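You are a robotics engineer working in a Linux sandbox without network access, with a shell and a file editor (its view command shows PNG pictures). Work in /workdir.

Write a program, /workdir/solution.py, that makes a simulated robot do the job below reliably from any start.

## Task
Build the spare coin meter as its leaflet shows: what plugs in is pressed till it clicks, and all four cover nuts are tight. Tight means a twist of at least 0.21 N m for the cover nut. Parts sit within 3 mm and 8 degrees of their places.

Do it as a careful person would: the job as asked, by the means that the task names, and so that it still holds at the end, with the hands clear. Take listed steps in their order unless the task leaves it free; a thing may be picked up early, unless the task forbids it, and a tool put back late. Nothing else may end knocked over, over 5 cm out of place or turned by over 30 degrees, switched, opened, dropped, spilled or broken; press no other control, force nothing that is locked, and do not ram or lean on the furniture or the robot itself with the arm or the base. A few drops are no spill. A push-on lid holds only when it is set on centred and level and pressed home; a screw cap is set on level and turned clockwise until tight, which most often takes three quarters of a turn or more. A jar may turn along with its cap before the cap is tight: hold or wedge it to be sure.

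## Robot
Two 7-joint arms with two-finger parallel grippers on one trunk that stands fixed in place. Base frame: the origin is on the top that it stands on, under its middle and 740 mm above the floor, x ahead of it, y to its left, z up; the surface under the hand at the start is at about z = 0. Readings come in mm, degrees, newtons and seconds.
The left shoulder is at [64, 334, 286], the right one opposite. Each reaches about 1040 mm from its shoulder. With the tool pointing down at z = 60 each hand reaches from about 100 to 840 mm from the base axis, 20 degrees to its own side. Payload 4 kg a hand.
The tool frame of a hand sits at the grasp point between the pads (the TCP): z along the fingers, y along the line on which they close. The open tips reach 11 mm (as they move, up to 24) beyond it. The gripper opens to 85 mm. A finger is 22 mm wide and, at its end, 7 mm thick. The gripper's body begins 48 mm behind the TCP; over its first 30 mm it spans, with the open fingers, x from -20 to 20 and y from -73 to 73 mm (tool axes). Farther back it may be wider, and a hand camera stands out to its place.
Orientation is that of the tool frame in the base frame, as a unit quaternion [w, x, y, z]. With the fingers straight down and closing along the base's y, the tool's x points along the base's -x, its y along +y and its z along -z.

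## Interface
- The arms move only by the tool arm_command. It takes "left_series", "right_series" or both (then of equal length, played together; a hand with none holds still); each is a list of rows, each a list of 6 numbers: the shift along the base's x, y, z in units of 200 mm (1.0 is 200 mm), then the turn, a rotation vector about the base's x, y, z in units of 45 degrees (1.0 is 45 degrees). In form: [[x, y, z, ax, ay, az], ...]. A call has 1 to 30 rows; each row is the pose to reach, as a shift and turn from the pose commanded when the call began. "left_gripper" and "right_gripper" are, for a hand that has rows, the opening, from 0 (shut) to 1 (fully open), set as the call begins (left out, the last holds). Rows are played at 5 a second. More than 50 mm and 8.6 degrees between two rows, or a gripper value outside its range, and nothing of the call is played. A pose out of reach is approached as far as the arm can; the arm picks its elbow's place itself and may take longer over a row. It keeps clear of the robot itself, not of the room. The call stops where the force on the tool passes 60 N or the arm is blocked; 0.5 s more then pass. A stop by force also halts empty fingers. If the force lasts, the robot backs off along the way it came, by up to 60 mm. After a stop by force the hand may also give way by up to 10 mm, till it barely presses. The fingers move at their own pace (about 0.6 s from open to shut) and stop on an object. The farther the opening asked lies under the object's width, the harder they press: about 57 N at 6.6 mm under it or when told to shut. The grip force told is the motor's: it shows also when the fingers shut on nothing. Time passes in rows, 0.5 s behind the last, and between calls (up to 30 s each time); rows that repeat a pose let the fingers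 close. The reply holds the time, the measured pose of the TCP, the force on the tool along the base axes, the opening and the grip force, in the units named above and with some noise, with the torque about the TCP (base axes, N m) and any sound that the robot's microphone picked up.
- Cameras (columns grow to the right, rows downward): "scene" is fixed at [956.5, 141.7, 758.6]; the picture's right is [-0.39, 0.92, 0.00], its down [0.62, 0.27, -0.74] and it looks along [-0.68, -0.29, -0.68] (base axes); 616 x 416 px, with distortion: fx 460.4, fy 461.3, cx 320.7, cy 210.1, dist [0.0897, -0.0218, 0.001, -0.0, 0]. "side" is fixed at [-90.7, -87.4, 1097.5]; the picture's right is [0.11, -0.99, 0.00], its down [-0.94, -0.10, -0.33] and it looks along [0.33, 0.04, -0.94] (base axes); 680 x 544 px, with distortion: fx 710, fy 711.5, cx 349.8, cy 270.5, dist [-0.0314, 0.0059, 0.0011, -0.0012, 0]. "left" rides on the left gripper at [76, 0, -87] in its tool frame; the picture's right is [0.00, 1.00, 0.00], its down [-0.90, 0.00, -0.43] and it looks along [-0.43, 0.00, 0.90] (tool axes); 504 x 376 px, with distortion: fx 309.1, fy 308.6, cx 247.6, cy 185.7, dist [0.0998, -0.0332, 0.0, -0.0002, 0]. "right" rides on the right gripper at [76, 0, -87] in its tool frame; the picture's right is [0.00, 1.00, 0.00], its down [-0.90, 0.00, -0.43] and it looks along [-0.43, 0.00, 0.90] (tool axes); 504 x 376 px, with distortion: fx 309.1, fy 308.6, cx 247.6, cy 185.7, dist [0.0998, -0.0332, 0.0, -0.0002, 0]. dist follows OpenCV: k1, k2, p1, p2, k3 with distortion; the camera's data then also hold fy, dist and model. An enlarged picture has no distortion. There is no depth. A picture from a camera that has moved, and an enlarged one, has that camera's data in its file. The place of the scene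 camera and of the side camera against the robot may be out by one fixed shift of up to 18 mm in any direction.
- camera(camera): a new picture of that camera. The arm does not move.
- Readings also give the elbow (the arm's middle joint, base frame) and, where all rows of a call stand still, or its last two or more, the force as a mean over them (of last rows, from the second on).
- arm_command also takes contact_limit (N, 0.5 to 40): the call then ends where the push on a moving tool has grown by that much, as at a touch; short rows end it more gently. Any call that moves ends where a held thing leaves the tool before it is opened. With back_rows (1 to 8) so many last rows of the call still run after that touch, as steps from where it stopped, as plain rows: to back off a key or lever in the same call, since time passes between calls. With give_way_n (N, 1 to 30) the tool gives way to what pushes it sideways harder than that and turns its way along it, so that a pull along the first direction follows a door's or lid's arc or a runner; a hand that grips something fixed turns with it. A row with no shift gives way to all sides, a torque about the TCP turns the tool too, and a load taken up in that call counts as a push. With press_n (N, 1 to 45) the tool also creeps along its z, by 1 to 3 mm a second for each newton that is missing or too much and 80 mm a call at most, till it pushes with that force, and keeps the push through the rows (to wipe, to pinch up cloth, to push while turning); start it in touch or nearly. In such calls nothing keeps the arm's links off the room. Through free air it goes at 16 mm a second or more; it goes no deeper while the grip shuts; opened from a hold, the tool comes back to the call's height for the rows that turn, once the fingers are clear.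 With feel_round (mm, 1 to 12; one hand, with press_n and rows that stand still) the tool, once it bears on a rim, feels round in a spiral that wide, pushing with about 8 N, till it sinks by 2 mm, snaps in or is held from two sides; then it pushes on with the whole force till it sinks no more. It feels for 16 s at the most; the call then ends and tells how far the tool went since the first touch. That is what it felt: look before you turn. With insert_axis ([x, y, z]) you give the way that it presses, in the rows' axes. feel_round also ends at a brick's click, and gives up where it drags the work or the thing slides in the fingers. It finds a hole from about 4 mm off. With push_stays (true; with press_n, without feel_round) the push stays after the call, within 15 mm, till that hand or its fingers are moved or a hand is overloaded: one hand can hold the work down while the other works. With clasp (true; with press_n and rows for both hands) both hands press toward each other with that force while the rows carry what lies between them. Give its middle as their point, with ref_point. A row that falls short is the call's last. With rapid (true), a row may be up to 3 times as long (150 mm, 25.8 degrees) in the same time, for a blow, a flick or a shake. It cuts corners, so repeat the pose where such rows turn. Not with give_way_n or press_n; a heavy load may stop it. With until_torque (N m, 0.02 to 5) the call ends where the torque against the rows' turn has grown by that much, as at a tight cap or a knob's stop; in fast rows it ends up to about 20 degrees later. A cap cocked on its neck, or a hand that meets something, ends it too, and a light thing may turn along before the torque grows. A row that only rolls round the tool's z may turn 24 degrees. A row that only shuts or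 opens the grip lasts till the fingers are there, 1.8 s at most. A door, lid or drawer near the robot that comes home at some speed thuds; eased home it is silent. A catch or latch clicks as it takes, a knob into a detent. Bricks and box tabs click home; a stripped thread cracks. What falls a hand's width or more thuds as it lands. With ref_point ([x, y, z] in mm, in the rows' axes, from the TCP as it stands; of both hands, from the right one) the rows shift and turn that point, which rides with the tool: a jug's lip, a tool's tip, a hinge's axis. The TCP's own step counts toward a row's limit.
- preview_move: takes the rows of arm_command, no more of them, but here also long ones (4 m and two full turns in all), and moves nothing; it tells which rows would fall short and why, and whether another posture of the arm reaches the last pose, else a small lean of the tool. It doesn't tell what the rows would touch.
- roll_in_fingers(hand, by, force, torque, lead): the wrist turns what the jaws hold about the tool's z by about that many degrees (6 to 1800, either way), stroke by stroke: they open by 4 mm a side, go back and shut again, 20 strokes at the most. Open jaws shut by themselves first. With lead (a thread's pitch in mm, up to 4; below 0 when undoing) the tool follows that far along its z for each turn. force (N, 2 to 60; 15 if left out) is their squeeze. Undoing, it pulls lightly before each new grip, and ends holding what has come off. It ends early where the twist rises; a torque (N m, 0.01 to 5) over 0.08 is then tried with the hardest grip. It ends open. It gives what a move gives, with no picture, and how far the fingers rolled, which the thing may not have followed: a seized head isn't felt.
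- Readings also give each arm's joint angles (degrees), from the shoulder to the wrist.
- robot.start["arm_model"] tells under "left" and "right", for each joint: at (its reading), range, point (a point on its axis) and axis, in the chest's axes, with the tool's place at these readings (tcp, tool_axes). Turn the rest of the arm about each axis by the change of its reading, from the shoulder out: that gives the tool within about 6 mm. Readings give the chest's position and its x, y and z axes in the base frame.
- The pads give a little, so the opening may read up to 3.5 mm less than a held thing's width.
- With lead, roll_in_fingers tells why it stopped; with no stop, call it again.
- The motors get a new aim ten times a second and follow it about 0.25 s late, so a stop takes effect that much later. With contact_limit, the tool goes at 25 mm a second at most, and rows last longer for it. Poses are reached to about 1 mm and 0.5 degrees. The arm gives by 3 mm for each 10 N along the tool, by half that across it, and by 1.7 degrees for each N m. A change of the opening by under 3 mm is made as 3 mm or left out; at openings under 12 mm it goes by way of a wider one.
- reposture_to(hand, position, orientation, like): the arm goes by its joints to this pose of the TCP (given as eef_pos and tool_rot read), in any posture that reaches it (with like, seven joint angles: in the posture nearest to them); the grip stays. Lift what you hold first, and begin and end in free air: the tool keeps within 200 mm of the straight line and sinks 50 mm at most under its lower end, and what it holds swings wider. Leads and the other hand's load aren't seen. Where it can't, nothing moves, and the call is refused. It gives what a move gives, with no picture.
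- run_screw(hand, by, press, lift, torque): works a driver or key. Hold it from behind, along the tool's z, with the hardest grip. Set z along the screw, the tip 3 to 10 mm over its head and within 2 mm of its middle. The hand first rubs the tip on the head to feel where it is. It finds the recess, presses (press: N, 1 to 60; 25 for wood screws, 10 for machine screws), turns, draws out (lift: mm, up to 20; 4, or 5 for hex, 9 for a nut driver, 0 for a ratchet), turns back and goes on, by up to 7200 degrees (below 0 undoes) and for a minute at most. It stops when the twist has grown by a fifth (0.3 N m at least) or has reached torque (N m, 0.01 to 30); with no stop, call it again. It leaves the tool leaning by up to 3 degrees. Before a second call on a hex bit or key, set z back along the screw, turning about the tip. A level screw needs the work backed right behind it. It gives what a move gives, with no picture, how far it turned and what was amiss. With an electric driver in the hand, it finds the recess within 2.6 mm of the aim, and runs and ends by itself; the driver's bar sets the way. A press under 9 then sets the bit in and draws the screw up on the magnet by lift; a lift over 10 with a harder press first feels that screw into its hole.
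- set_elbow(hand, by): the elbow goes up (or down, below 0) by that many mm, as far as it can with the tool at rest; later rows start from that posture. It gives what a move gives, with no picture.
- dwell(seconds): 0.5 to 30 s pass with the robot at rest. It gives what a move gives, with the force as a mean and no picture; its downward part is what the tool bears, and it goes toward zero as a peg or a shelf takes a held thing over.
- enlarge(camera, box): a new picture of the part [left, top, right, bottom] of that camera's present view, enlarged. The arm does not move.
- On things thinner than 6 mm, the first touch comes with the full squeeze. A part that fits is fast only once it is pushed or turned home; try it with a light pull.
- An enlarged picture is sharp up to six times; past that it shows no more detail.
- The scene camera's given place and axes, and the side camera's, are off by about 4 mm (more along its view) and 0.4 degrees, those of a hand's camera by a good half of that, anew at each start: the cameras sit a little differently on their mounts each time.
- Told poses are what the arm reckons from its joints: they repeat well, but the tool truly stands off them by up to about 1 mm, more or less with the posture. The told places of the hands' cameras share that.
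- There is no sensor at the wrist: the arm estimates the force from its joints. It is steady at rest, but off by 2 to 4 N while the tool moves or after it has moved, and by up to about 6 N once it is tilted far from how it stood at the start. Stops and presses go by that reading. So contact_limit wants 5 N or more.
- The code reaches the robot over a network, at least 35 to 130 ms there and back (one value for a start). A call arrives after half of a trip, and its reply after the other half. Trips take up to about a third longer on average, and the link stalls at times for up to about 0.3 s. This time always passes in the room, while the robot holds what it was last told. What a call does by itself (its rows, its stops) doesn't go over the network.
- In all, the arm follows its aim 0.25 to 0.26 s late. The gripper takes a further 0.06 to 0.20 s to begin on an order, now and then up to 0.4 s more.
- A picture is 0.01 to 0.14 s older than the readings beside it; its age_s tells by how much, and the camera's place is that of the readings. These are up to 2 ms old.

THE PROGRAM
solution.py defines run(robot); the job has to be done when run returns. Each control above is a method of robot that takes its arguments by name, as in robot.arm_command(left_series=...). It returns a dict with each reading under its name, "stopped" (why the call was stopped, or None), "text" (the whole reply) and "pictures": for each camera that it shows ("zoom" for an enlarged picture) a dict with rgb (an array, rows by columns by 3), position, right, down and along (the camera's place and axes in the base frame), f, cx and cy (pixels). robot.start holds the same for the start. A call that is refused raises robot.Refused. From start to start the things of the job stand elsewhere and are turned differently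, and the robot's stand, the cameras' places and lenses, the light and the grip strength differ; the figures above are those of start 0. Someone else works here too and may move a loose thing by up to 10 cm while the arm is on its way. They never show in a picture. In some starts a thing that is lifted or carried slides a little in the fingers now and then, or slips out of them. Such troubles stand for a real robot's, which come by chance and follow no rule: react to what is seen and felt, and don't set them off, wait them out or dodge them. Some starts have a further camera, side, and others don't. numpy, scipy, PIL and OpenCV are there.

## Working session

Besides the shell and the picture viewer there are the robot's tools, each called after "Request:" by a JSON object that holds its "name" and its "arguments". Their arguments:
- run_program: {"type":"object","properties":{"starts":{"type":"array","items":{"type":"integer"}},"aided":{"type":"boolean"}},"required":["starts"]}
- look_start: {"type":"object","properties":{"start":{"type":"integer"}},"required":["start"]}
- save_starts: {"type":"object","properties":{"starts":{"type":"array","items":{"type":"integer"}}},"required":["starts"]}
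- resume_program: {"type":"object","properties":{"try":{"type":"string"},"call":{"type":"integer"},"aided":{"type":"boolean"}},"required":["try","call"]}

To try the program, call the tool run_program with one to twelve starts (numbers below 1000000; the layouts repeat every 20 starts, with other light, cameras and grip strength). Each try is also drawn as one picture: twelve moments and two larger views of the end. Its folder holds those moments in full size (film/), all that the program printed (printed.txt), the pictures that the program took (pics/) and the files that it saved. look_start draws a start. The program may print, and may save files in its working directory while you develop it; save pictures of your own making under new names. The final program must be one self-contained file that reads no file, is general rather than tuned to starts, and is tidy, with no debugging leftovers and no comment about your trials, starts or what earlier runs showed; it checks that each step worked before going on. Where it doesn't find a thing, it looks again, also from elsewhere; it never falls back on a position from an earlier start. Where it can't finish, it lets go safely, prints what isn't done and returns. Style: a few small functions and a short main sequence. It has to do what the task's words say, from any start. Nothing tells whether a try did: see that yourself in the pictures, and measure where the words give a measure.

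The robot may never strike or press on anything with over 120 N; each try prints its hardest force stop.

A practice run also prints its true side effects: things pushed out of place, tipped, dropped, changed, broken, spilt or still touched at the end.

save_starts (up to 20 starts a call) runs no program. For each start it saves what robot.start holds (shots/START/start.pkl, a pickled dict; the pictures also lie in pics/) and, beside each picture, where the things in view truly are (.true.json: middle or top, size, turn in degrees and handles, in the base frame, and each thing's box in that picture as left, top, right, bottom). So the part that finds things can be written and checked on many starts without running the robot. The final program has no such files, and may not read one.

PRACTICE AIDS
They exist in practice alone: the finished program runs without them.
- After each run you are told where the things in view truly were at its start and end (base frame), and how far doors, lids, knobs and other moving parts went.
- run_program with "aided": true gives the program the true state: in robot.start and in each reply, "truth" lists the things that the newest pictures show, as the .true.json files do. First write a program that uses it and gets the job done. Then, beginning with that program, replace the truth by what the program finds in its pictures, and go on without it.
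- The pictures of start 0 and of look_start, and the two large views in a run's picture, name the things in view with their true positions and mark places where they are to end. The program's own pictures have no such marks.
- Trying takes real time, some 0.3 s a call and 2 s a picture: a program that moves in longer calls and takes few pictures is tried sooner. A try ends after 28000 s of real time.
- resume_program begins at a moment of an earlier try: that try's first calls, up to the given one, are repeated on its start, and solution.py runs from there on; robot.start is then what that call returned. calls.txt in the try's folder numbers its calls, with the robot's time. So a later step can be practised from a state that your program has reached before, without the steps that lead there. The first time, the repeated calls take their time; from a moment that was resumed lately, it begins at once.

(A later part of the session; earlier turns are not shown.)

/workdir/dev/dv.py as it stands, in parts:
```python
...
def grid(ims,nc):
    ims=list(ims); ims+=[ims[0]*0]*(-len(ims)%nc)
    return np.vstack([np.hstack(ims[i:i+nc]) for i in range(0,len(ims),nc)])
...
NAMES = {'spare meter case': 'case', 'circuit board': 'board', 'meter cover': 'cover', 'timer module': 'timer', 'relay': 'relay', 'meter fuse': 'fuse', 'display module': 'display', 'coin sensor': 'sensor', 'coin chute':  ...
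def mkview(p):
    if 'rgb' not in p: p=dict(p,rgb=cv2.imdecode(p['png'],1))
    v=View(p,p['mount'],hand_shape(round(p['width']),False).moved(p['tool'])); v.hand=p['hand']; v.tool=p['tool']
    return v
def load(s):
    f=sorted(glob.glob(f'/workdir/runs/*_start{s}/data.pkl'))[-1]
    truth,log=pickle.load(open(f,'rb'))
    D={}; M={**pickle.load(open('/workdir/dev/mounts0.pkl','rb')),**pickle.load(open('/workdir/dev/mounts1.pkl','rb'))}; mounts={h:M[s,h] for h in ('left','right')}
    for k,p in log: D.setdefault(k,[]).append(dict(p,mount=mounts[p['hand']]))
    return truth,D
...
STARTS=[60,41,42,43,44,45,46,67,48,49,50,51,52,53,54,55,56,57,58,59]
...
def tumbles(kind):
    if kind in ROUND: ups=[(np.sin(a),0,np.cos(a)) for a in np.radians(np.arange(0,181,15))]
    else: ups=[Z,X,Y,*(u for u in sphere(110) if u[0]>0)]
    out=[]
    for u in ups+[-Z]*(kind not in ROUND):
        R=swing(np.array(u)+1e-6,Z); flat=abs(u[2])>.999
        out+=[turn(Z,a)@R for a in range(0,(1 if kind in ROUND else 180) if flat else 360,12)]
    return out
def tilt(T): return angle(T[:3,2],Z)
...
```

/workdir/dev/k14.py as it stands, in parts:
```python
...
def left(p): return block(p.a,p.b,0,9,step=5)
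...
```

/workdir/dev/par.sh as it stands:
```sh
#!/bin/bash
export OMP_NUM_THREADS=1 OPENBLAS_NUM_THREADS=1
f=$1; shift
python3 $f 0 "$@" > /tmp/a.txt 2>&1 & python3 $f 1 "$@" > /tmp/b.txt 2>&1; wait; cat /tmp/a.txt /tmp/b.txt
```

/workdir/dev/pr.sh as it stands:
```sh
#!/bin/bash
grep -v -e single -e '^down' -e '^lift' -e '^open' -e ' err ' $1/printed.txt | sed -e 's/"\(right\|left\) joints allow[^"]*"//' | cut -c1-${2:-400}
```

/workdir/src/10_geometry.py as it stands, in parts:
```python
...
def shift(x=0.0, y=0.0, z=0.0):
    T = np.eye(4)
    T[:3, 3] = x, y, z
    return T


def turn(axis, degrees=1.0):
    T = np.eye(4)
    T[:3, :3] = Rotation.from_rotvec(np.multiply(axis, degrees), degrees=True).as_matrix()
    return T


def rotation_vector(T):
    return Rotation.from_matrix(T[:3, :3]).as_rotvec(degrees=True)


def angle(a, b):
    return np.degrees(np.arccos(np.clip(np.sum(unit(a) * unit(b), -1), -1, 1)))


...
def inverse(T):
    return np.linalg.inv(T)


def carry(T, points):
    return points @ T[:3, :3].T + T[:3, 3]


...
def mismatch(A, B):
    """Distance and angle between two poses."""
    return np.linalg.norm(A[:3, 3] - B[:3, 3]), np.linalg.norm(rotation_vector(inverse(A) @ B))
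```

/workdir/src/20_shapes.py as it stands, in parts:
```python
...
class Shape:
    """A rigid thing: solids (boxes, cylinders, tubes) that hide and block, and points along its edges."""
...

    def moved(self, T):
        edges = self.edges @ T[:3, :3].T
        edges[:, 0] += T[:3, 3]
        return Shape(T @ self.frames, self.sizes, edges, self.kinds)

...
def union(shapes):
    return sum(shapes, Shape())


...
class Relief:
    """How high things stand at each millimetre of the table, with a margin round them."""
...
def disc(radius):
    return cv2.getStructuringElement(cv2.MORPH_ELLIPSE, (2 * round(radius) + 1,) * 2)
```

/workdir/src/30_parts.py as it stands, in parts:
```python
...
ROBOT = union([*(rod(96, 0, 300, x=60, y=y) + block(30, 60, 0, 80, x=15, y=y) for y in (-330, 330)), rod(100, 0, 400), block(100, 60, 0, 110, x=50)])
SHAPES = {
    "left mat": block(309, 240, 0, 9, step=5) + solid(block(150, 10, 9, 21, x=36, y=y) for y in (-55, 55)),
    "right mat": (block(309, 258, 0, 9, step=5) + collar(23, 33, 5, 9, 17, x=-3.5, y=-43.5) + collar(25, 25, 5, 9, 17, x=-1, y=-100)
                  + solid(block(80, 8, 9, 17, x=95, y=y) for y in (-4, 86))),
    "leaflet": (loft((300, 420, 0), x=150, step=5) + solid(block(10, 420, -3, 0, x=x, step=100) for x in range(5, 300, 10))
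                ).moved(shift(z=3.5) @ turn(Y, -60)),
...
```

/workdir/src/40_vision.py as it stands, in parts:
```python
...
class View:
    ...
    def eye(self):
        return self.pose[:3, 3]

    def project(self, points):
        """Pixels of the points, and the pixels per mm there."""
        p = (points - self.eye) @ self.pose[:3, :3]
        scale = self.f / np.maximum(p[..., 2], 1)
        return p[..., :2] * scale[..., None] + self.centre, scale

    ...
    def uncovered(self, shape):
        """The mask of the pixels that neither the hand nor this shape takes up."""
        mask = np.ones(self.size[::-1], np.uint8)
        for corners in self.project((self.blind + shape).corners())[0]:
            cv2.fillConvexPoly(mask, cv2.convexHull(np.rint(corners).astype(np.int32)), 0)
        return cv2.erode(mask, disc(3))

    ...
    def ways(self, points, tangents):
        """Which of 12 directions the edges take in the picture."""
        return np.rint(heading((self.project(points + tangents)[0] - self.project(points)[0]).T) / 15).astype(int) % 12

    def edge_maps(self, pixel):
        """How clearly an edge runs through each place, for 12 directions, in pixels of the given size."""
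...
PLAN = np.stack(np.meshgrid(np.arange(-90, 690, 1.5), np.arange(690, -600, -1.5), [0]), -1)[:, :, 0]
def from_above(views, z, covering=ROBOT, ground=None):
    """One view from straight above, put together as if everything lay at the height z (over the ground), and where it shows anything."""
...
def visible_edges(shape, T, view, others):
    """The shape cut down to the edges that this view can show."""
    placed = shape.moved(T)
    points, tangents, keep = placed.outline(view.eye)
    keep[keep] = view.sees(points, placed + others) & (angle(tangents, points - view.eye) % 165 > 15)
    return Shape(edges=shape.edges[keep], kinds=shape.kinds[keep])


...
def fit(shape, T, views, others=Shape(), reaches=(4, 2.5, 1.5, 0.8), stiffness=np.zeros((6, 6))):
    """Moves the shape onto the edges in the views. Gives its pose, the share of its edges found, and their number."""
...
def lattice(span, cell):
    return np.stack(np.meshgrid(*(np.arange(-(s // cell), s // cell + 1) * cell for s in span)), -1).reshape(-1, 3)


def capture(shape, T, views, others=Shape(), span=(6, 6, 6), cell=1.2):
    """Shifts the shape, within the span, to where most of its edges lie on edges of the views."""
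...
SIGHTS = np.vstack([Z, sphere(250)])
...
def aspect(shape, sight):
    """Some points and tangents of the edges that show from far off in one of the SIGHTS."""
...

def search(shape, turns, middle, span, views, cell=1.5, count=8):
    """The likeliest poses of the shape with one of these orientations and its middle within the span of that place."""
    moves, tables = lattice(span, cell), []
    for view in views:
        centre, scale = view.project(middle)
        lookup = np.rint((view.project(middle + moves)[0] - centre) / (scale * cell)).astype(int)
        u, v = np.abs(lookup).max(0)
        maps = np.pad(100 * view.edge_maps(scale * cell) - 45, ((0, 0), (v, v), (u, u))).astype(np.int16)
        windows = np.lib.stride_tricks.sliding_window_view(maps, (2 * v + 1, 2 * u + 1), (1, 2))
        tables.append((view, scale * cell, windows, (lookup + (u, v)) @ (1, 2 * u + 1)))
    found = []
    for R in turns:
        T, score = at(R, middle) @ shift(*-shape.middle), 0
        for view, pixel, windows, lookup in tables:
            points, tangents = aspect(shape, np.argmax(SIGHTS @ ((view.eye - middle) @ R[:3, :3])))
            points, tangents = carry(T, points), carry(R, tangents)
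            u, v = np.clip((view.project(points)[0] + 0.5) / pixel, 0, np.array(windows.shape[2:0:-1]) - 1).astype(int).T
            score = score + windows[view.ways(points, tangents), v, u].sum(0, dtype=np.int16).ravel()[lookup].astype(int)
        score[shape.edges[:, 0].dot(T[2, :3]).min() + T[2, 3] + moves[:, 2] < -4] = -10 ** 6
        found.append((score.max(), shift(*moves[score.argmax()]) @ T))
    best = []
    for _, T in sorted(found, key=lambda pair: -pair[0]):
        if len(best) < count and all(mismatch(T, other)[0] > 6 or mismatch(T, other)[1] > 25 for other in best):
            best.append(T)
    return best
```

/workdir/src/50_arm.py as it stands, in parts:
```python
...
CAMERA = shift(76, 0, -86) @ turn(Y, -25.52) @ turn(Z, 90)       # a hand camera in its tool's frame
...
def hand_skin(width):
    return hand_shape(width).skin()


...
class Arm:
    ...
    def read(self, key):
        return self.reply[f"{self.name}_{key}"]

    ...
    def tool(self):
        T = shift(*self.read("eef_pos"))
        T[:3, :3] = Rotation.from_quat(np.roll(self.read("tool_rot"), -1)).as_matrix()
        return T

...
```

```bash
cd /workdir
cat > dev/k16.py <<'E'
exec(open('/workdir/dev/dv.py').read())
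PL={**pickle.load(open('/workdir/dev/plan0.pkl','rb')),**pickle.load(open('/workdir/dev/plan1.pkl','rb'))}
big={**pickle.load(open('/workdir/dev/big0.pkl','rb')),**pickle.load(open('/workdir/dev/big1.pkl','rb'))}
LOOKS={'blue':('timer',),'warm':('relay','sensor','nut'),'red':('cap',),'plain':('fuse','display','chute','mouthpiece')}
def blur(a,s): return cv2.GaussianBlur(a.astype(np.float32),(0,0),s/1.5)
def clues(rgb,shown,ground):
    logs=np.log(rgb+np.float32(10))
    red,green,blue=(logs-np.median(logs[shown&(ground==0)],0)).transpose(2,0,1)
    light,redness,warmth=(red+green+blue)/3,red-green,(red+green)/2-blue
    grain=np.abs(blur(light,1)-blur(light,3))
    plain=(np.abs(warmth)<.25)&(redness>-.25)
    return {'blue':warmth<-.4,'warm':(warmth>.6)&(redness>-.1)&(redness<.7),'red':redness>.8,
            'plain':plain*np.clip(np.max([blur(grain,2)/.06-.3,(light-.2)/.15,(light<-.7)*(redness+.1)/.08],0),0,1)}
def peaks(score,n):
    out=[]; score=score.copy()
    for _ in range(n):
        k=np.unravel_index(score.argmax(),score.shape); out.append((score[k],PLAN[k])); score[np.linalg.norm(PLAN-PLAN[k],axis=2)<24]=-1
    return out
ims=[]
for s in STARTS:
    rgb,shown,g,t=PL[s]; C=clues(rgb,shown,g); line=f'{s}'
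    steps=cv2.morphologyEx(g,cv2.MORPH_GRADIENT,disc(2))>3
    for c,kinds in LOOKS.items():
        tr=[x for x in t if NAMES[x['name']] in kinds]
        m=C[c]*cv2.erode(shown.astype('u1'),disc(3))*np.where(g>12,.3,1)*np.where(steps,.3,1)
        if c=='plain':
            for x in t:
                if NAMES[x['name']] in LOOKS['blue']+LOOKS['warm']+LOOKS['red']: m=m*(np.linalg.norm(PLAN[...,:2]-x['centre'][:2],axis=2)>x['size'][0]*.7)
        score=blur(m,8)-1.6*blur(m,45)
        if c=='plain' and s in (52,56,57): ims.append(np.hstack([(m*255).astype('u1')[150:820,40:470]]))
        good=[];bad=[];left=list(tr)
        for sc,p in peaks(score,len(tr)+6):
            d=[np.linalg.norm(p[:2]-x['centre'][:2]) for x in left]
            if d and min(d)<20: good.append((sc,min(d),len(bad))); left.pop(np.argmin(d))
            else: bad.append(sc)
        line+=f' | {c} {min(q[0] for q in good):.2f}/{bad[0]:.2f} d{max(q[1] for q in good):.0f} f{good[-1][2]}'+''.join(' MISS '+x['name'] for x in left)
    print(line)
cv2.imwrite('/workdir/dev/m.png',grid(ims,3))
E
python3 dev/k16.py
```

```text
60 | blue 0.68/0.25 d5 f0 | warm 0.67/0.62 d4 f0 MISS cover nut | red 0.65/0.54 d1 f0 | plain 0.49/0.49 d17 f0
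41 | blue 0.37/0.22 d10 f0 | warm 0.65/0.58 d1 f0 MISS relay MISS coin sensor MISS cover nut | red 0.65/0.67 d2 f3 | plain 0.60/0.58 d10 f0
42 | blue 0.36/0.22 d11 f0 | warm 0.64/0.60 d5 f0 | red 0.62/0.49 d2 f0 | plain 0.59/0.57 d12 f0
43 | blue 0.52/0.18 d6 f0 | warm 0.62/0.60 d3 f0 MISS relay | red 0.60/0.45 d1 f0 | plain 0.54/0.59 d13 f1 MISS coin chute MISS meter fuse
44 | blue 0.40/0.27 d12 f0 | warm 0.55/0.61 d6 f3 MISS relay | red 0.59/0.66 d0 f2 | plain 0.48/0.45 d16 f0
45 | blue 0.77/0.13 d5 f0 | warm 0.63/0.58 d4 f0 | red 0.62/0.44 d1 f0 | plain 0.53/0.43 d10 f0
46 | blue 0.73/0.46 d6 f0 | warm 0.57/0.63 d4 f2 | red 0.61/0.63 d4 f1 | plain 0.45/0.55 d10 f3
67 | blue 0.43/0.33 d11 f0 | warm 0.64/0.60 d4 f0 MISS relay | red 0.61/0.66 d1 f2 | plain 0.56/0.56 d17 f0
48 | blue 0.47/0.27 d6 f0 | warm 0.68/0.61 d4 f0 | red 0.61/0.48 d2 f0 | plain 0.49/0.57 d10 f2
49 | blue 0.41/0.34 d10 f0 | warm 0.65/0.57 d4 f0 MISS cover nut | red 0.62/0.68 d0 f3 | plain 0.60/0.52 d17 f0 MISS display module
50 | blue 0.71/0.14 d4 f0 | warm 0.58/0.62 d9 f2 | red 0.52/0.43 d2 f0 | plain 0.50/0.62 d7 f5
51 | blue 0.65/0.17 d5 f0 | warm 0.54/0.58 d7 f1 | red 0.66/0.68 d4 f1 | plain 0.48/0.55 d12 f2 MISS display module
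52 | blue 0.61/0.10 d2 f0 | warm 0.52/0.38 d4 f0 MISS cover nut | red 0.64/0.67 d0 f2 | plain 0.50/0.60 d19 f2
53 | blue 0.35/0.33 d13 f0 | warm 0.59/0.48 d4 f0 | red 0.63/0.64 d3 f1 | plain 0.48/0.57 d16 f3
54 | blue 0.78/0.16 d7 f0 | warm 0.68/0.60 d5 f0 MISS coin sensor | red 0.61/0.67 d2 f2 | plain 0.51/0.55 d15 f2
55 | blue 0.75/0.33 d4 f0 | warm 0.58/0.57 d6 f0 | red 0.61/0.54 d2 f0 | plain 0.49/0.58 d18 f1 MISS meter fuse
56 | blue 0.74/0.13 d1 f0 | warm 0.67/0.63 d4 f0 | red 0.62/0.69 d1 f3 | plain 0.49/0.45 d19 f0
57 | blue 0.72/0.35 d0 f0 | warm 0.65/0.63 d6 f0 | red 0.61/0.51 d1 f0 | plain 0.47/0.46 d14 f0 MISS meter fuse
58 | blue 0.73/0.23 d1 f0 | warm 0.62/0.59 d6 f0 | red 0.62/0.68 d2 f2 | plain 0.53/0.54 d12 f1
59 | blue 0.45/0.25 d9 f0 | warm 0.66/0.70 d6 f1 | red 0.62/0.57 d0 f0 | plain 0.45/0.67 d10 f4
```

View /workdir/dev/m.png

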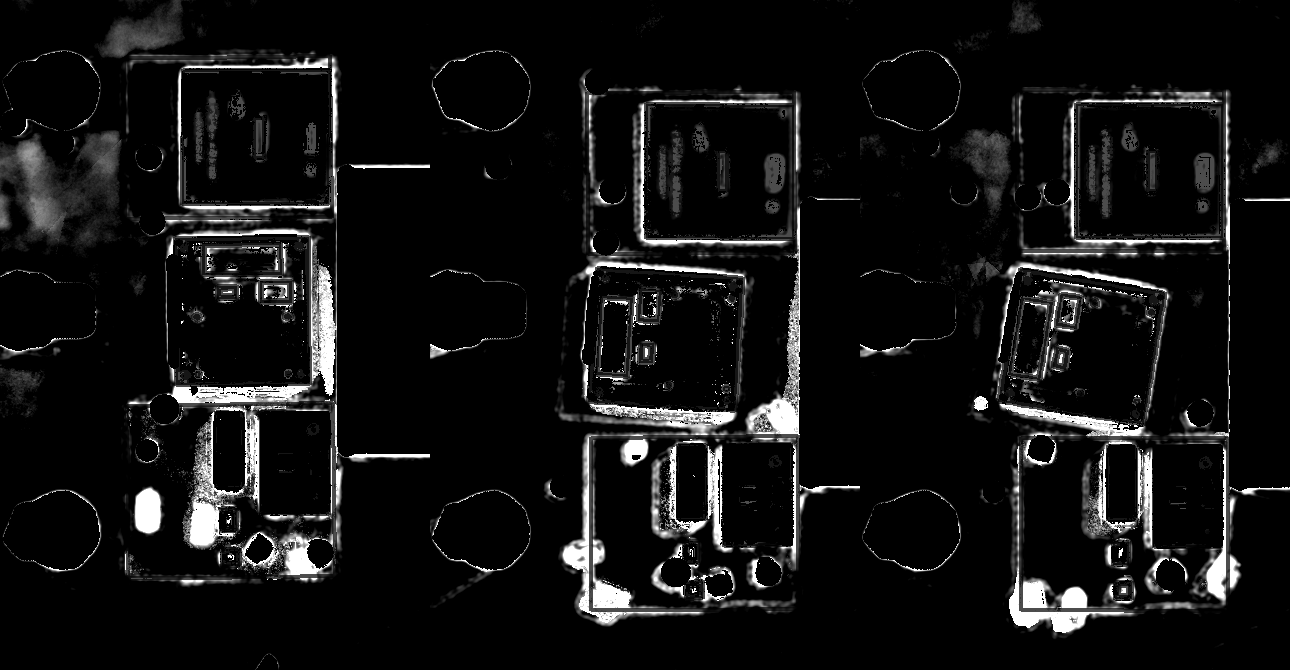

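```bash
cd /workdir && cat > dev/k17.py <<'E'
exec(open('/workdir/dev/dv.py').read())
big={**pickle.load(open('/workdir/dev/big0.pkl','rb')),**pickle.load(open('/workdir/dev/big1.pkl','rb'))}
def strange(view,known):
    points=visible_edges(known,np.eye(4),view,Shape()).edges[:,0]
    mask=np.ones(view.size[::-1],np.uint8)
    mask[tuple(view.project(points)[0].round().astype(int).T[::-1])]=0
    gx,gy=view.slopes
    xx,xy,yy=((a*b).sum(2) for a,b in ((gx,gx),(gx,gy),(gy,gy)))
    weight=cv2.erode(mask,disc(4))*view.uncovered(ROBOT)*(xx+yy)/((xx+yy)**2+.05**4)
    xx,xy,yy=(cv2.GaussianBlur(t*weight,(0,0),4) for t in (xx,xy,yy))
    return xx+yy-np.hypot(xx-yy,2*xy)
out={}
for s in STARTS[int(sys.argv[1])::2]:
    t,D=load(s); V=[mkview(p) for p in D['survey']]
    known=union(SHAPES[k].moved(T) for k,T in big[s].items())+ROBOT
    t0=time.time()
    ground=Relief(known,0)
    for v in V: v.rgb=np.dstack([np.clip(strange(v,known)*400,0,255).astype('u1')]*3)
    P,shown=from_above(V,12,ROBOT+SHAPES['leaflet'].moved(big[s]['leaflet']),ground)
    out[s]=P.rgb[...,0]*shown
print(time.time()-t0)
pickle.dump(out,open(f'/workdir/dev/str{sys.argv[1]}.pkl','wb'))
E
dev/par.sh dev/k17.py; cat > dev/k12.py <<'E'
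exec(open('/workdir/dev/dv.py').read())
PL={**pickle.load(open('/workdir/dev/str0.pkl','rb')),**pickle.load(open('/workdir/dev/str1.pkl','rb'))}
cv2.imwrite('/workdir/dev/m.png',grid([PL[s][150:820,40:470] for s in (52,56,57)],3))
E
python3 dev/k12.py
```

```text
2.47711181640625
2.302401542663574
```

View /workdir/dev/m.png

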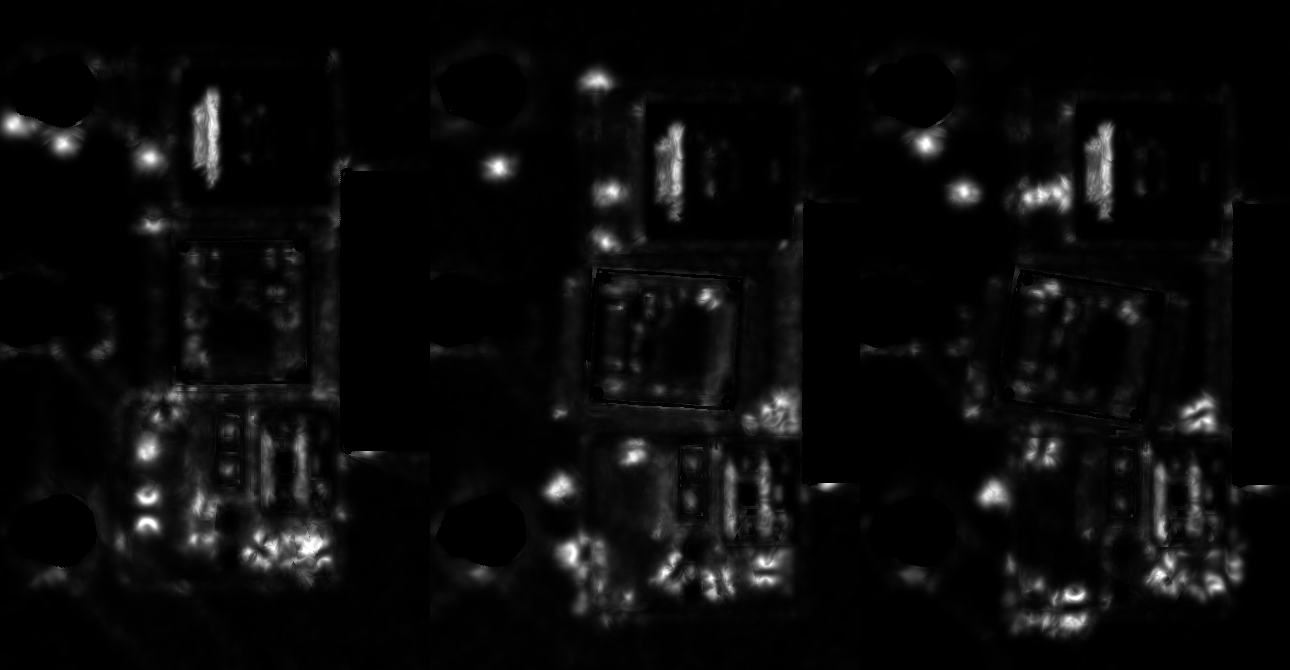

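```bash
cd /workdir && cat > dev/k16.py <<'E'
exec(open('/workdir/dev/dv.py').read())
PL={**pickle.load(open('/workdir/dev/plan0.pkl','rb')),**pickle.load(open('/workdir/dev/plan1.pkl','rb'))}
big={**pickle.load(open('/workdir/dev/big0.pkl','rb')),**pickle.load(open('/workdir/dev/big1.pkl','rb'))}
LOOKS={'blue':('timer',),'warm':('relay','sensor','nut'),'red':('cap',),'white':('fuse',),'black':('display',),'metal':('chute','mouthpiece')}
def blur(a,s): return cv2.GaussianBlur(a.astype(np.float32),(0,0),s/1.5)
def clues(rgb,shown,ground):
    logs=np.log(rgb+np.float32(10))
    red,green,blue=(logs-np.median(logs[shown&(ground==0)],0)).transpose(2,0,1)
    light,redness,warmth=(red+green+blue)/3,red-green,(red+green)/2-blue
    plain=(np.abs(warmth)<.25)&(redness>-.25)
    flat=cv2.morphologyEx(np.where(shown,ground,99),cv2.MORPH_GRADIENT,disc(4))<10
    grain=blur(np.abs(blur(light,1)-blur(light,3))*flat*plain,3)
    return {'blue':warmth<-.4,'warm':(warmth>.6)&(redness>-.1)&(redness<.7),'red':(redness>.8)&(light>-.9),
            'white':plain*(light>.35),'black':(light<-.7)*(redness>-.06)*(grain<.08),
            'metal':np.clip(grain/.07-.3,0,1)}
def peaks(score,n):
    out=[]; score=score.copy()
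    for _ in range(n):
        k=np.unravel_index(score.argmax(),score.shape); out.append((score[k],PLAN[k])); score[np.linalg.norm(PLAN-PLAN[k],axis=2)<24]=-1
    return out
ims=[]
for s in STARTS:
    rgb,shown,g,t=PL[s]; C=clues(rgb,shown,g); line=f'{s}'
    rel=carry(inverse(big[s]['leaflet']),PLAN)
    free=shown*(rel[...,0]<140)*(np.abs(rel[...,1])<560)*np.where(g>19,.4,1)
    for c,kinds in LOOKS.items():
        tr=[x for x in t if NAMES[x['name']] in kinds]
        m=C[c]*free
        size={'white':6,'metal':11}.get(c,8)
        score=blur(m,size)-blur(m,3*size)
        if c in('metal','black') and s in (52,56): ims.append(np.hstack([(m*255).astype('u1')[300:820,80:470]]))
        good=[];bad=[];left=list(tr)
        for sc,p in peaks(score,len(tr)+6):
            d=[np.linalg.norm(p[:2]-x['centre'][:2]) for x in left]
            if d and min(d)<20: good.append((sc,min(d),len(bad))); left.pop(np.argmin(d))
            else: bad.append(sc)
        line+=(f' | {c} {min(q[0] for q in good):.2f}/{bad[0]:.2f} d{max(q[1] for q in good):.0f} f{good[-1][2]}' if good else '')+''.join(' MISS '+x['name'] for x in left)
        for x in tr:
            yaw=turn(Z,-x['yaw']); free=free*(np.linalg.norm(PLAN[...,:2]-x['centre'][:2],axis=2)>x['size'][0]*.55+5)
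    print(line)
cv2.imwrite('/workdir/dev/m.png',grid(ims,4))
E
python3 dev/k16.py
```

```text
60 | blue 0.58/0.20 d5 f0 | warm 0.07/0.15 d11 f6 | red 0.57/0.04 d1 f0 | white 0.53/0.38 d2 f0 | black 0.54/0.51 d2 f0 | metal 0.55/0.52 d5 f0
41 | blue 0.31/0.18 d10 f0 | warm 0.18/0.14 d12 f0 MISS cover nut | red 0.55/0.08 d1 f0 | white 0.55/0.14 d4 f0 | black 0.59/0.43 d7 f0 | metal 0.58/0.45 d6 f0
42 | blue 0.33/0.20 d11 f0 | warm 0.58/0.49 d5 f0 | red 0.55/0.07 d2 f0 | white 0.56/0.29 d2 f0 | black 0.59/0.59 d8 f0 | metal 0.56/0.48 d10 f0
43 | blue 0.43/0.13 d6 f0 | warm 0.60/0.48 d3 f0 MISS relay | red 0.54/0.08 d1 f0 | white 0.50/0.30 d4 f0 | black 0.55/0.54 d4 f0 | metal 0.45/0.47 d19 f2
44 | blue 0.34/0.28 d12 f0 | warm 0.62/0.57 d6 f0 MISS relay | red 0.54/0.06 d0 f0 | white 0.59/0.32 d6 f0 | black 0.63/0.59 d5 f0 | metal 0.56/0.44 d19 f0
45 | blue 0.65/0.12 d5 f0 | warm 0.57/0.53 d4 f0 | red 0.55/0.07 d1 f0 | white 0.58/0.52 d5 f0 | black 0.60/0.60 d6 f1 | metal 0.58/0.49 d2 f0
46 | blue 0.64/0.20 d5 f0 | warm 0.56/0.50 d4 f0 | red 0.55/0.07 d4 f0 | white 0.53/0.31 d4 f0 | black 0.55/0.58 d8 f1 | metal 0.63/0.43 d5 f0
67 | blue 0.36/0.26 d11 f0 | warm 0.58/0.56 d4 f0 MISS relay | red 0.55/0.09 d1 f0 | white 0.60/0.24 d3 f0 | black 0.64/0.60 d3 f0 | metal 0.54/0.49 d9 f0
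48 | blue 0.39/0.21 d6 f0 | warm 0.60/0.50 d4 f0 | red 0.55/0.11 d2 f0 | white 0.58/0.16 d8 f0 | black 0.60/0.56 d7 f0 | metal 0.54/0.46 d5 f0
49 | blue 0.35/0.30 d11 f0 | warm 0.53/0.56 d4 f1 | red 0.55/0.12 d0 f0 | white 0.59/0.16 d4 f0 | black 0.58/0.52 d2 f0 | metal 0.55/0.46 d16 f0
50 | blue 0.61/0.11 d4 f0 | warm 0.55/0.55 d9 f0 | red 0.59/0.08 d1 f0 | white 0.57/0.31 d5 f0 | black 0.59/0.55 d8 f0 | metal 0.58/0.46 d2 f0
51 | blue 0.64/0.22 d3 f0 | warm 0.59/0.50 d6 f0 | red 0.57/0.09 d2 f0 | white 0.55/0.30 d7 f0 | black 0.55/0.55 d5 f0 | metal 0.57/0.48 d10 f0
52 | blue 0.63/0.15 d2 f0 | warm 0.57/0.18 d3 f0 MISS cover nut | red 0.55/0.06 d2 f0 | white 0.47/0.33 d5 f0 | black 0.50/0.49 d7 f0 | metal 0.35/0.59 d7 f6
53 | blue 0.29/0.27 d14 f0 | warm 0.57/0.18 d4 f0 | red 0.56/0.04 d3 f0 | white 0.60/0.33 d6 f0 | black 0.53/0.55 d9 f1 | metal 0.50/0.50 d15 f0
54 | blue 0.65/0.15 d7 f0 | warm 0.61/0.52 d2 f0 | red 0.55/0.08 d2 f0 | white 0.53/0.14 d4 f0 | black 0.63/0.59 d3 f0 | metal 0.58/0.50 d8 f0
55 | blue 0.62/0.26 d4 f0 | warm 0.53/0.51 d6 f0 | red 0.54/0.05 d2 f0 | white 0.40/0.17 d3 f0 | black 0.56/0.61 d7 f2 | metal 0.57/0.48 d5 f0
56 | blue 0.63/0.14 d1 f0 | warm 0.60/0.55 d4 f0 | red 0.55/0.06 d1 f0 | white 0.62/0.15 d3 f0 | black 0.53/0.52 d7 f0 | metal 0.55/0.50 d7 f0
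57 | blue 0.60/0.36 d2 f0 | warm 0.59/0.55 d6 f0 | red 0.55/0.07 d1 f0 | white 0.47/0.29 d2 f0 MISS display module | metal 0.57/0.50 d3 f0
58 | blue 0.64/0.17 d0 f0 | warm 0.55/0.53 d6 f0 | red 0.56/0.13 d2 f0 | white 0.54/0.23 d5 f0 | black 0.55/0.53 d7 f0 | metal 0.57/0.48 d11 f0
59 | blue 0.38/0.20 d9 f0 | warm 0.60/0.58 d6 f0 | red 0.56/0.11 d0 f0 | white 0.59/0.27 d5 f0 | black 0.52/0.54 d9 f2 | metal 0.59/0.49 d5 f0
```

```bash
cd /workdir && cat >> dev/k16.py <<'E'
ims=[]
for s,P in ((41,(39,411)),(52,(-11,281)),(60,(-4,250)),(43,(297,-25)),(67,(178,-221)),(57,(230,-440)),(52,(460,-380)),(44,(297,-225))):
    rgb,shown,g,t=PL[s]; C=clues(rgb,shown,g)
    r,c=int((690-P[1])/1.5),int((P[0]+90)/1.5); c=max(c,40)
    m=np.dstack([C['black'],C['metal'],C['warm']])*255
    ims+=[cv2.resize(np.vstack([rgb[r-40:r+40,c-40:c+40,::-1],m[r-40:r+40,c-40:c+40].astype('u1')]),None,fx=3,fy=3)]
cv2.imwrite('/workdir/dev/m.png',grid(ims,4))
E
python3 dev/k16.py >/dev/null
```

```text
(no output)
```

View /workdir/dev/m.png

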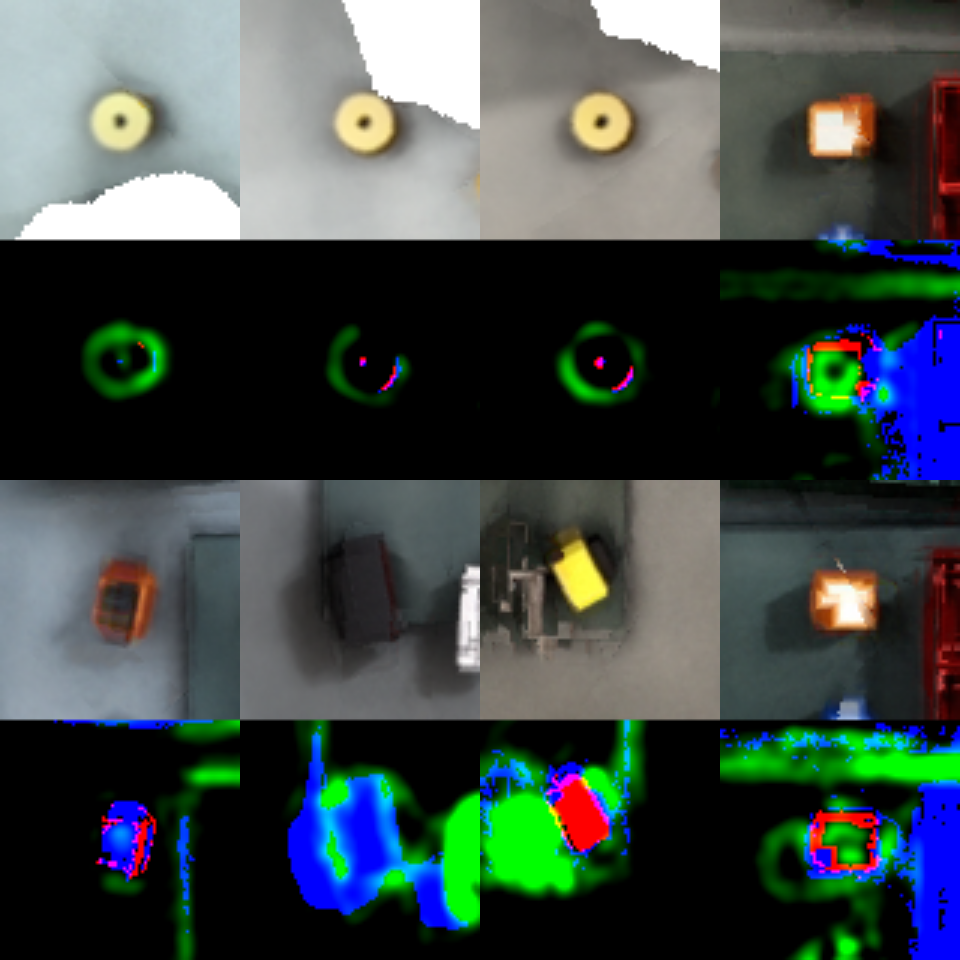

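```bash
cd /workdir && python3 - <<'E'
s=open('src/40_vision.py').read()
a=s.index('def search(')
s=s[:a]+'''def search(shape, turns, foot, span, views, cell=1.5, count=8):
    """The likeliest poses of the shape with one of these orientations, standing within the span of that place."""
    moves, tables, middle = lattice(span, cell), [], foot + shape.middle[2] * Z
    for view in views:
        centre, scale = view.project(middle)
        lookup = np.rint((view.project(middle + moves)[0] - centre) / (scale * cell)).astype(int)
        u, v = np.abs(lookup).max(0)
        maps = np.pad(100 * view.edge_maps(scale * cell) - 45, ((0, 0), (v, v), (u, u))).astype(np.int16)
        windows = np.lib.stride_tricks.sliding_window_view(maps, (2 * v + 1, 2 * u + 1), (1, 2))
        tables.append((view, scale * cell, windows, (lookup + (u, v)) @ (1, 2 * u + 1)))
    found = []
    for R in turns:
        T, score = shape.standing(R, foot), 0
        for view, pixel, windows, lookup in tables:
            points, tangents = aspect(shape, np.argmax(SIGHTS @ ((view.eye - middle) @ R[:3, :3])))
            points, tangents = carry(T, points), carry(R, tangents)
            u, v = np.clip((view.project(points)[0] + 0.5) / pixel, 0, np.array(windows.shape[2:0:-1]) - 1).astype(int).T
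            score = score + windows[view.ways(points, tangents), v, u].sum(0, dtype=np.int16).ravel()[lookup].astype(int)
        found.append((score.max(), shift(*moves[score.argmax()]) @ T))
    best = []
    for _, T in sorted(found, key=lambda pair: -pair[0]):
        if all(distance > 6 or degrees > 25 for distance, degrees in (mismatch(T, other) for other in best)):
            best.append(T)
        if len(best) == count:
            break
    return best
'''
open('src/40_vision.py','w').write(s)
s=open('src/20_shapes.py').read()
s=s.replace('''    def moved(self, T):
''','''    def standing(self, R, foot):
        """Its pose with that orientation, its middle over the foot and its lowest edge level with it."""
        x, y, _ = foot - R[:3, :3] @ self.middle
        return shift(x, y, foot[2] - (self.edges[:, 0] @ R[2, :3]).min()) @ R

    def moved(self, T):
''')
open('src/20_shapes.py','w').write(s)
E
cat > dev/k18.py <<'E'
exec(open('/workdir/dev/dv.py').read())
big={**pickle.load(open('/workdir/dev/big0.pkl','rb')),**pickle.load(open('/workdir/dev/big1.pkl','rb'))}
G=[('relay','sensor','nut'),('fuse','display','chute','mouthpiece'),('timer',),('cap',)]
rng=np.random.default_rng(0); out=[]
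for s in STARTS[int(sys.argv[1])::2]:
    t,D=load(s); known=union(SHAPES[k].moved(T) for k,T in big[s].items())+ROBOT
    for x in t:
        k=(NAMES[x['name']],*x['centre']); g=[g for g in G if k[0] in g]
        if not g or len(D.get(k,[]))<2: continue
        V=[mkview(p) for p in D[k]]; P=np.array([*k[1:3],4.5])+np.append(rng.uniform(-10,10,2),0); res={}
        for kind in g[0]:
            t0=time.time(); sh=SHAPES[kind]
            c=search(sh,tumbles(kind),P,(16,16,8),V,cell=2,count=6); t1=time.time()
            r=[fit(sh,T,V,known,reaches=(2.5,1.5,.8)) for T in c]
            res[kind]=sorted(r,key=lambda f:-(f[1]-.25)*f[2]),t1-t0,time.time()-t1
        out.append((s,k,x['tilt'],len(V),res))
pickle.dump(out,open(f'/workdir/dev/id{sys.argv[1]}.pkl','wb'))
E
time dev/par.sh dev/k18.py; cat > dev/k19.py <<'E'
exec(open('/workdir/dev/dv.py').read())
O=pickle.load(open('/workdir/dev/id0.pkl','rb'))+pickle.load(open('/workdir/dev/id1.pkl','rb'))
S={}
for s,k,tl,nv,res in O:
    for kind,(r,t1,t2) in res.items():
        T,share,n=r[0]; S.setdefault((k[0],kind),[]).append((share,(share-.25)*n/nv,t1,t2))
        if kind==k[0]:
            e=carry(T,SHAPES[kind].middle)-k[1:]
            if abs(tilt(T)-tl)>6 or np.linalg.norm(e)>5: print('BAD',s,k,nv,e,round(tilt(T)),tl,[(round(f[1],2),round(tilt(f[0]))) for f in r[:4]])
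    b=max(res,key=lambda q:res[q][0][0][1]); b2=max(res,key=lambda q:(res[q][0][0][1]-.25)*res[q][0][0][2])
    if b!=k[0] or b2!=k[0]: print('CONF',s,k,b,b2)
for k,v in sorted(S.items()):
    v=np.array(v); print(k,np.percentile(v[:,0],[0,10,50,90,100]),np.percentile(v[:,1],[0,50,100]).round(),v[:,2:].mean(0))
E
python3 dev/k19.py
```

```text
BAD 46 ('chute', 461.0, -212.0, 28.0) 3 [ 1.57  0.65 -2.47] 180 0 [(np.float64(0.5), 180), (np.float64(0.37), 13), (np.float64(0.32), 4), (np.float64(0.3), 17)]
BAD 54 ('chute', 491.0, -290.0, 28.0) 3 [-1.54 -3.41  0.92] 13 0 [(np.float64(0.31), 13), (np.float64(0.31), 3), (np.float64(0.27), 11), (np.float64(0.22), 19)]
BAD 49 ('mouthpiece', 191.0, -430.0, 10.0) 3 [-3.23  0.81  3.14] 137 42 [(np.float64(0.49), 137), (np.float64(0.41), 136), (np.float64(0.31), 43), (np.float64(0.33), 66)]
BAD 51 ('chute', 461.0, -362.0, 28.0) 3 [ 1.7   0.72 -1.68] 180 0 [(np.float64(0.46), 180), (np.float64(0.33), 7), (np.float64(0.33), 3), (np.float64(0.27), 13)]
('cap', 'cap') [0.54 0.63 0.71 0.79 0.79] [16. 24. 31.] [0.28 0.15]
('chute', 'chute') [0.31 0.5  0.63 0.71 0.73] [ 18. 107. 138.] [0.79 0.32]
('chute', 'display') [0.24 0.25 0.29 0.33 0.36] [-4.  9. 31.] [0.76 0.3 ]
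('chute', 'fuse') [0.16 0.18 0.22 0.24 0.25] [-7. -2.  0.] [0.31 0.21]
('chute', 'mouthpiece') [0.23 0.24 0.28 0.36 0.37] [-3.  5. 23.] [0.92 0.3 ]
('display', 'chute') [0.21 0.23 0.27 0.34 0.41] [-8.  4. 37.] [0.75 0.3 ]
('display', 'display') [0.54 0.54 0.62 0.74 0.78] [ 62.  83. 105.] [0.72 0.28]
('display', 'fuse') [0.2  0.21 0.25 0.3  0.37] [-5. -0. 10.] [0.27 0.18]
('display', 'mouthpiece') [0.19 0.21 0.28 0.35 0.39] [-10.   5.  27.] [0.89 0.25]
('fuse', 'chute') [0.13 0.14 0.18 0.23 0.28] [-24. -15.   7.] [0.79 0.31]
('fuse', 'display') [0.13 0.13 0.18 0.25 0.26] [-24. -13.   2.] [0.73 0.31]
('fuse', 'fuse') [0.43 0.49 0.58 0.66 0.7 ] [15. 32. 43.] [0.28 0.19]
('fuse', 'mouthpiece') [0.08 0.13 0.2  0.25 0.33] [-23.  -8.  11.] [0.93 0.29]
('mouthpiece', 'chute') [0.16 0.16 0.23 0.29 0.32] [-21.  -5.  16.] [0.78 0.3 ]
('mouthpiece', 'display') [0.21 0.22 0.27 0.35 0.37] [-9.  4. 26.] [0.79 0.28]
('mouthpiece', 'fuse') [0.16 0.17 0.23 0.27 0.29] [-7. -1.  4.] [0.28 0.19]
('mouthpiece', 'mouthpiece') [0.42 0.55 0.67 0.77 0.82] [ 38.  91. 124.] [0.95 0.27]
('nut', 'nut') [0.46 0.57 0.67 0.74 0.77] [36. 75. 96.] [0.26 0.26]
('nut', 'relay') [0.1  0.13 0.17 0.22 0.25] [-19. -11.   0.] [0.85 0.24]
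('nut', 'sensor') [0.14 0.16 0.18 0.22 0.32] [-15. -10.   8.] [0.77 0.23]
('relay', 'nut') [0.17 0.18 0.24 0.32 0.36] [-12.  -1.  18.] [0.28 0.24]
('relay', 'relay') [0.62 0.62 0.71 0.78 0.82] [60. 74. 95.] [0.95 0.26]
('relay', 'sensor') [0.23 0.25 0.28 0.31 0.35] [-3.  4. 13.] [0.82 0.23]
('sensor', 'nut') [0.16 0.18 0.23 0.36 0.37] [-14.  -3.  18.] [0.28 0.24]
('sensor', 'relay') [0.2  0.23 0.28 0.32 0.36] [-8.  3. 17.] [0.87 0.25]
('sensor', 'sensor') [0.57 0.59 0.66 0.72 0.74] [43. 56. 68.] [0.81 0.23]
('timer', 'timer') [0.58 0.61 0.71 0.77 0.81] [49. 75. 88.] [0.88 0.24]
real	5m27.275s
user	10m28.872s
sys	0m1.190s
```

```bash
cd /workdir && cat > dev/k20.py <<'E'
exec(open('/workdir/dev/dv.py').read())
big={**pickle.load(open('/workdir/dev/big0.pkl','rb')),**pickle.load(open('/workdir/dev/big1.pkl','rb'))}
def merit(f): return (f[1]-.25)*f[2]
def locate(kind,foot,V,known):
    sh=SHAPES[kind]
    def refine(T): return fit(sh,capture(sh,T,V,known,span=(4,4,4),cell=1),V,known,reaches=(2,1.2,.8))
    r=[refine(T) for T in search(sh,tumbles(kind),foot,(16,16,8),V,cell=2,count=6)]
    T=max(r,key=merit)[0]
    r+=[refine(T@shift(*sh.middle)@turn(X,a)@shift(*-sh.middle)) for a in (90,180,270)]
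    return sorted(r,key=merit)[::-1]
rng=np.random.default_rng(int(sys.argv[2])); out=[]
for s in STARTS[int(sys.argv[1])::2]:
    t,D=load(s); known=union(SHAPES[k].moved(T) for k,T in big[s].items())+ROBOT
    for x in t:
        k=(NAMES[x['name']],*x['centre'])
        if k[0] not in sys.argv[3:] or len(D.get(k,[]))<2: continue
        V=[mkview(p) for p in D[k]]; P=np.array([*k[1:3],4.5])+np.append(rng.uniform(-10,10,2),0)
        t0=time.time(); r=locate(k[0],P,V,known); T=r[0][0]; e=carry(T,SHAPES[k[0]].middle)-k[1:]
        other=[f for f in r if angle(f[0][:3,2],T[:3,2])>30]
        out.append((round(r[0][1],2),round(merit(other[0])/merit(r[0]),2) if other else 0))
        if abs(tilt(T)-x['tilt'])>6 or np.linalg.norm(e)>5: print('BAD',s,k,len(V),e,round(tilt(T)),x['tilt'],[(round(float(f[1]),2),round(tilt(f[0]))) for f in r[:4]])
print(np.percentile(out,[0,10,50,90,100],axis=0).T,time.time()-t0)
E
time dev/par.sh dev/k20.py 1 chute mouthpiece
```

```text
[[0.41 0.49 0.66 0.73 0.82]
 [0.33 0.35 0.43 0.57 0.77]] 2.960423707962036
[[0.43 0.52 0.65 0.73 0.8 ]
 [0.3  0.32 0.43 0.73 0.9 ]] 3.0185232162475586
real	1m3.020s
user	1m56.867s
sys	0m1.089s
```

```bash
cd /workdir
for d in runs/01[234]*; do echo $d; bash dev/pr.sh $d 200 | grep -A1 -e '^roll' -e '^press' | grep -v '^--' | cut -c1-230 | tail -12; done 2>/dev/null | tail -32
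cat > dev/k12.py <<'E'
exec(open('/workdir/dev/dv.py').read())
for s in (42,45,53):
    t,D=load(s)
    for h in ('left','right'):
        V=[mkview(p) for k in D if k!='tile' for p in D[k] if p['hand']==h]
        d=np.array([np.r_[(v.told-v.tool@CAMERA)[:3,3],rotation_vector(inverse(v.tool@CAMERA)@v.told)] for v in V])
        print(s,h,np.median(d,0),d.std(0))
print(len(hand_skin(30)))
E
python3 dev/k12.py
```

```text
     off [-1.92  4.99 11.76] [13.6, 35.0, -50.3, 122.5, 41.9, 41.1, -42.4]
roll | 278.8 [279.9  68.6  90.8] F [-1.4, 1.6, -2.2] M [-0.36, -0.17, 0.03] w 0.0 38.4 ['fingers rolled: 0.0', 'strokes: 0', 'stopped: the jaws are shut, and hold nothing']
     off [-1.92  4.99 11.76] [13.6, 35.0, -50.3, 122.5, 41.9, 41.1, -42.4]
roll | 281.0 [279.9  68.6  90.8] F [-1.5, 1.5, -2.2] M [-0.36, -0.19, 0.04] w 0.0 37.7 ['fingers rolled: 0.0', 'strokes: 0', 'stopped: the jaws are shut, and hold nothing']
     off [-1.92  4.99 11.76] [13.6, 35.0, -50.3, 122.5, 41.9, 41.1, -42.4]
runs/013_start1
press | 39.0 [351.9 107.2  44. ] F [-2.9, -7.1, 22.0] M [-0.26, 0.03, 0.02] w 30.0 47.9 []
     off [ 0.59  0.73 -0.1 ]
press | 69.6 [352.  155.2  54.8] F [-6.5, -15.9, 44.5] M [-0.3, 0.54, 0.03] w 23.9 47.9 [, 'heard: snap']
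     off [ 0.75  0.38 -0.22]
press | 97.1 [288.6 158.8  49.8] F [-1.2, -6.9, 19.7] M [0.2, 0.04, -0.07] w 23.9 47.9 []
     off [ 0.96  0.43 -0.  ]
press | 139.9 [316.2 107.7  98. ] F [-3.4, 3.9, 13.3] M [-0.18, 0.1, -0.11] w 14.1 47.7 []
     off [ 0.48  0.11 17.61]
press | 177.1 [268.7 -20.5  88.7] F [-0.3, 1.4, -0.6] M [-0.03, 0.11, 0.02] w 22.1 47.5 []
     off [ -16.84 -178.17    5.91]
press | 208.7 [392.7  54.7  94.8] F [-11.2, 7.0, 46.3] M [0.25, 0.42, 0.16] w 23.9 47.7 []
     off [-0.   -0.79  9.11]
runs/013_start23
press | 148.3 [285.3  61.4  92.8] F [-1.3, 1.7, 8.9] M [0.03, -0.24, 0.15] w 26.8 48.8 []
     off [ 0.88 -0.5  13.97]
roll | 211.7 [281.3  62.8  85.6] F [-1.0, 1.1, 2.4] M [-0.14, -0.05, 0.07] w 40.9 0.0 ['fingers rolled: 950.0', 'strokes: 6']
     off [-3.12  0.9   6.77] [4.7, 53.2, -75.0, 121.0, 62.2, 61.6, 167.1]
roll | 283.2 [281.3  62.5  82.3] F [-1.4, 0.9, 1.8] M [-0.21, -0.21, 0.08] w 40.9 0.1 ['fingers rolled: 890.0', 'strokes: 6']
     off [-3.12  0.6   3.47] [5.9, 48.7, -69.4, 122.2, 60.2, 54.7, 159.7]
roll | 345.3 [281.4  62.9  81. ] F [-1.2, -1.9, 0.0] M [0.27, -0.23, 0.02] w 40.9 0.1 ['fingers rolled: 553.0', 'strokes: 6', 'stopped: the twist at the wrist rose to the torque asked for']
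     off [-3.02  1.    2.17] [27.9, 30.3, -30.9, 123.0, 29.7, 33.2, 34.6]
press | 373.9 [358.1 194.6  78.4] F [-11.5, 1.7, 45.2] M [0.11, 0.26, 0.15] w 22.0 48.6 [, 'heard: snap']
     off [-1.07 -0.48 -0.36]
press | 408.6 [465.8  82.8  82.6] F [-9.3, -4.3, 43.6] M [-0.24, 0.32, 0.15] w 23.6 48.5 []
     off [ 1.68 -7.1   2.63]
runs/014_start1
42 left [-0.02  0.4   0.46  0.01 -0.04  0.09] [0.21 0.33 0.19 0.05 0.05 0.05]
42 right [-0.52  0.36  0.14 -0.   -0.05  0.09] [0.26 0.24 0.19 0.06 0.05 0.05]
45 left [ 0.15  0.3   0.42  0.01 -0.01  0.05] [0.24 0.35 0.25 0.04 0.04 0.07]
45 right [-0.24  0.68 -0.05  0.01 -0.02  0.02] [0.24 0.23 0.18 0.05 0.04 0.04]
53 left [ 0.14  0.18  0.56  0.07 -0.12 -0.02] [0.25 0.23 0.25 0.05 0.06 0.06]
53 right [-0.03  0.41  0.23  0.13 -0.05  0.05] [0.27 0.24 0.15 0.05 0.06 0.05]
5298
```

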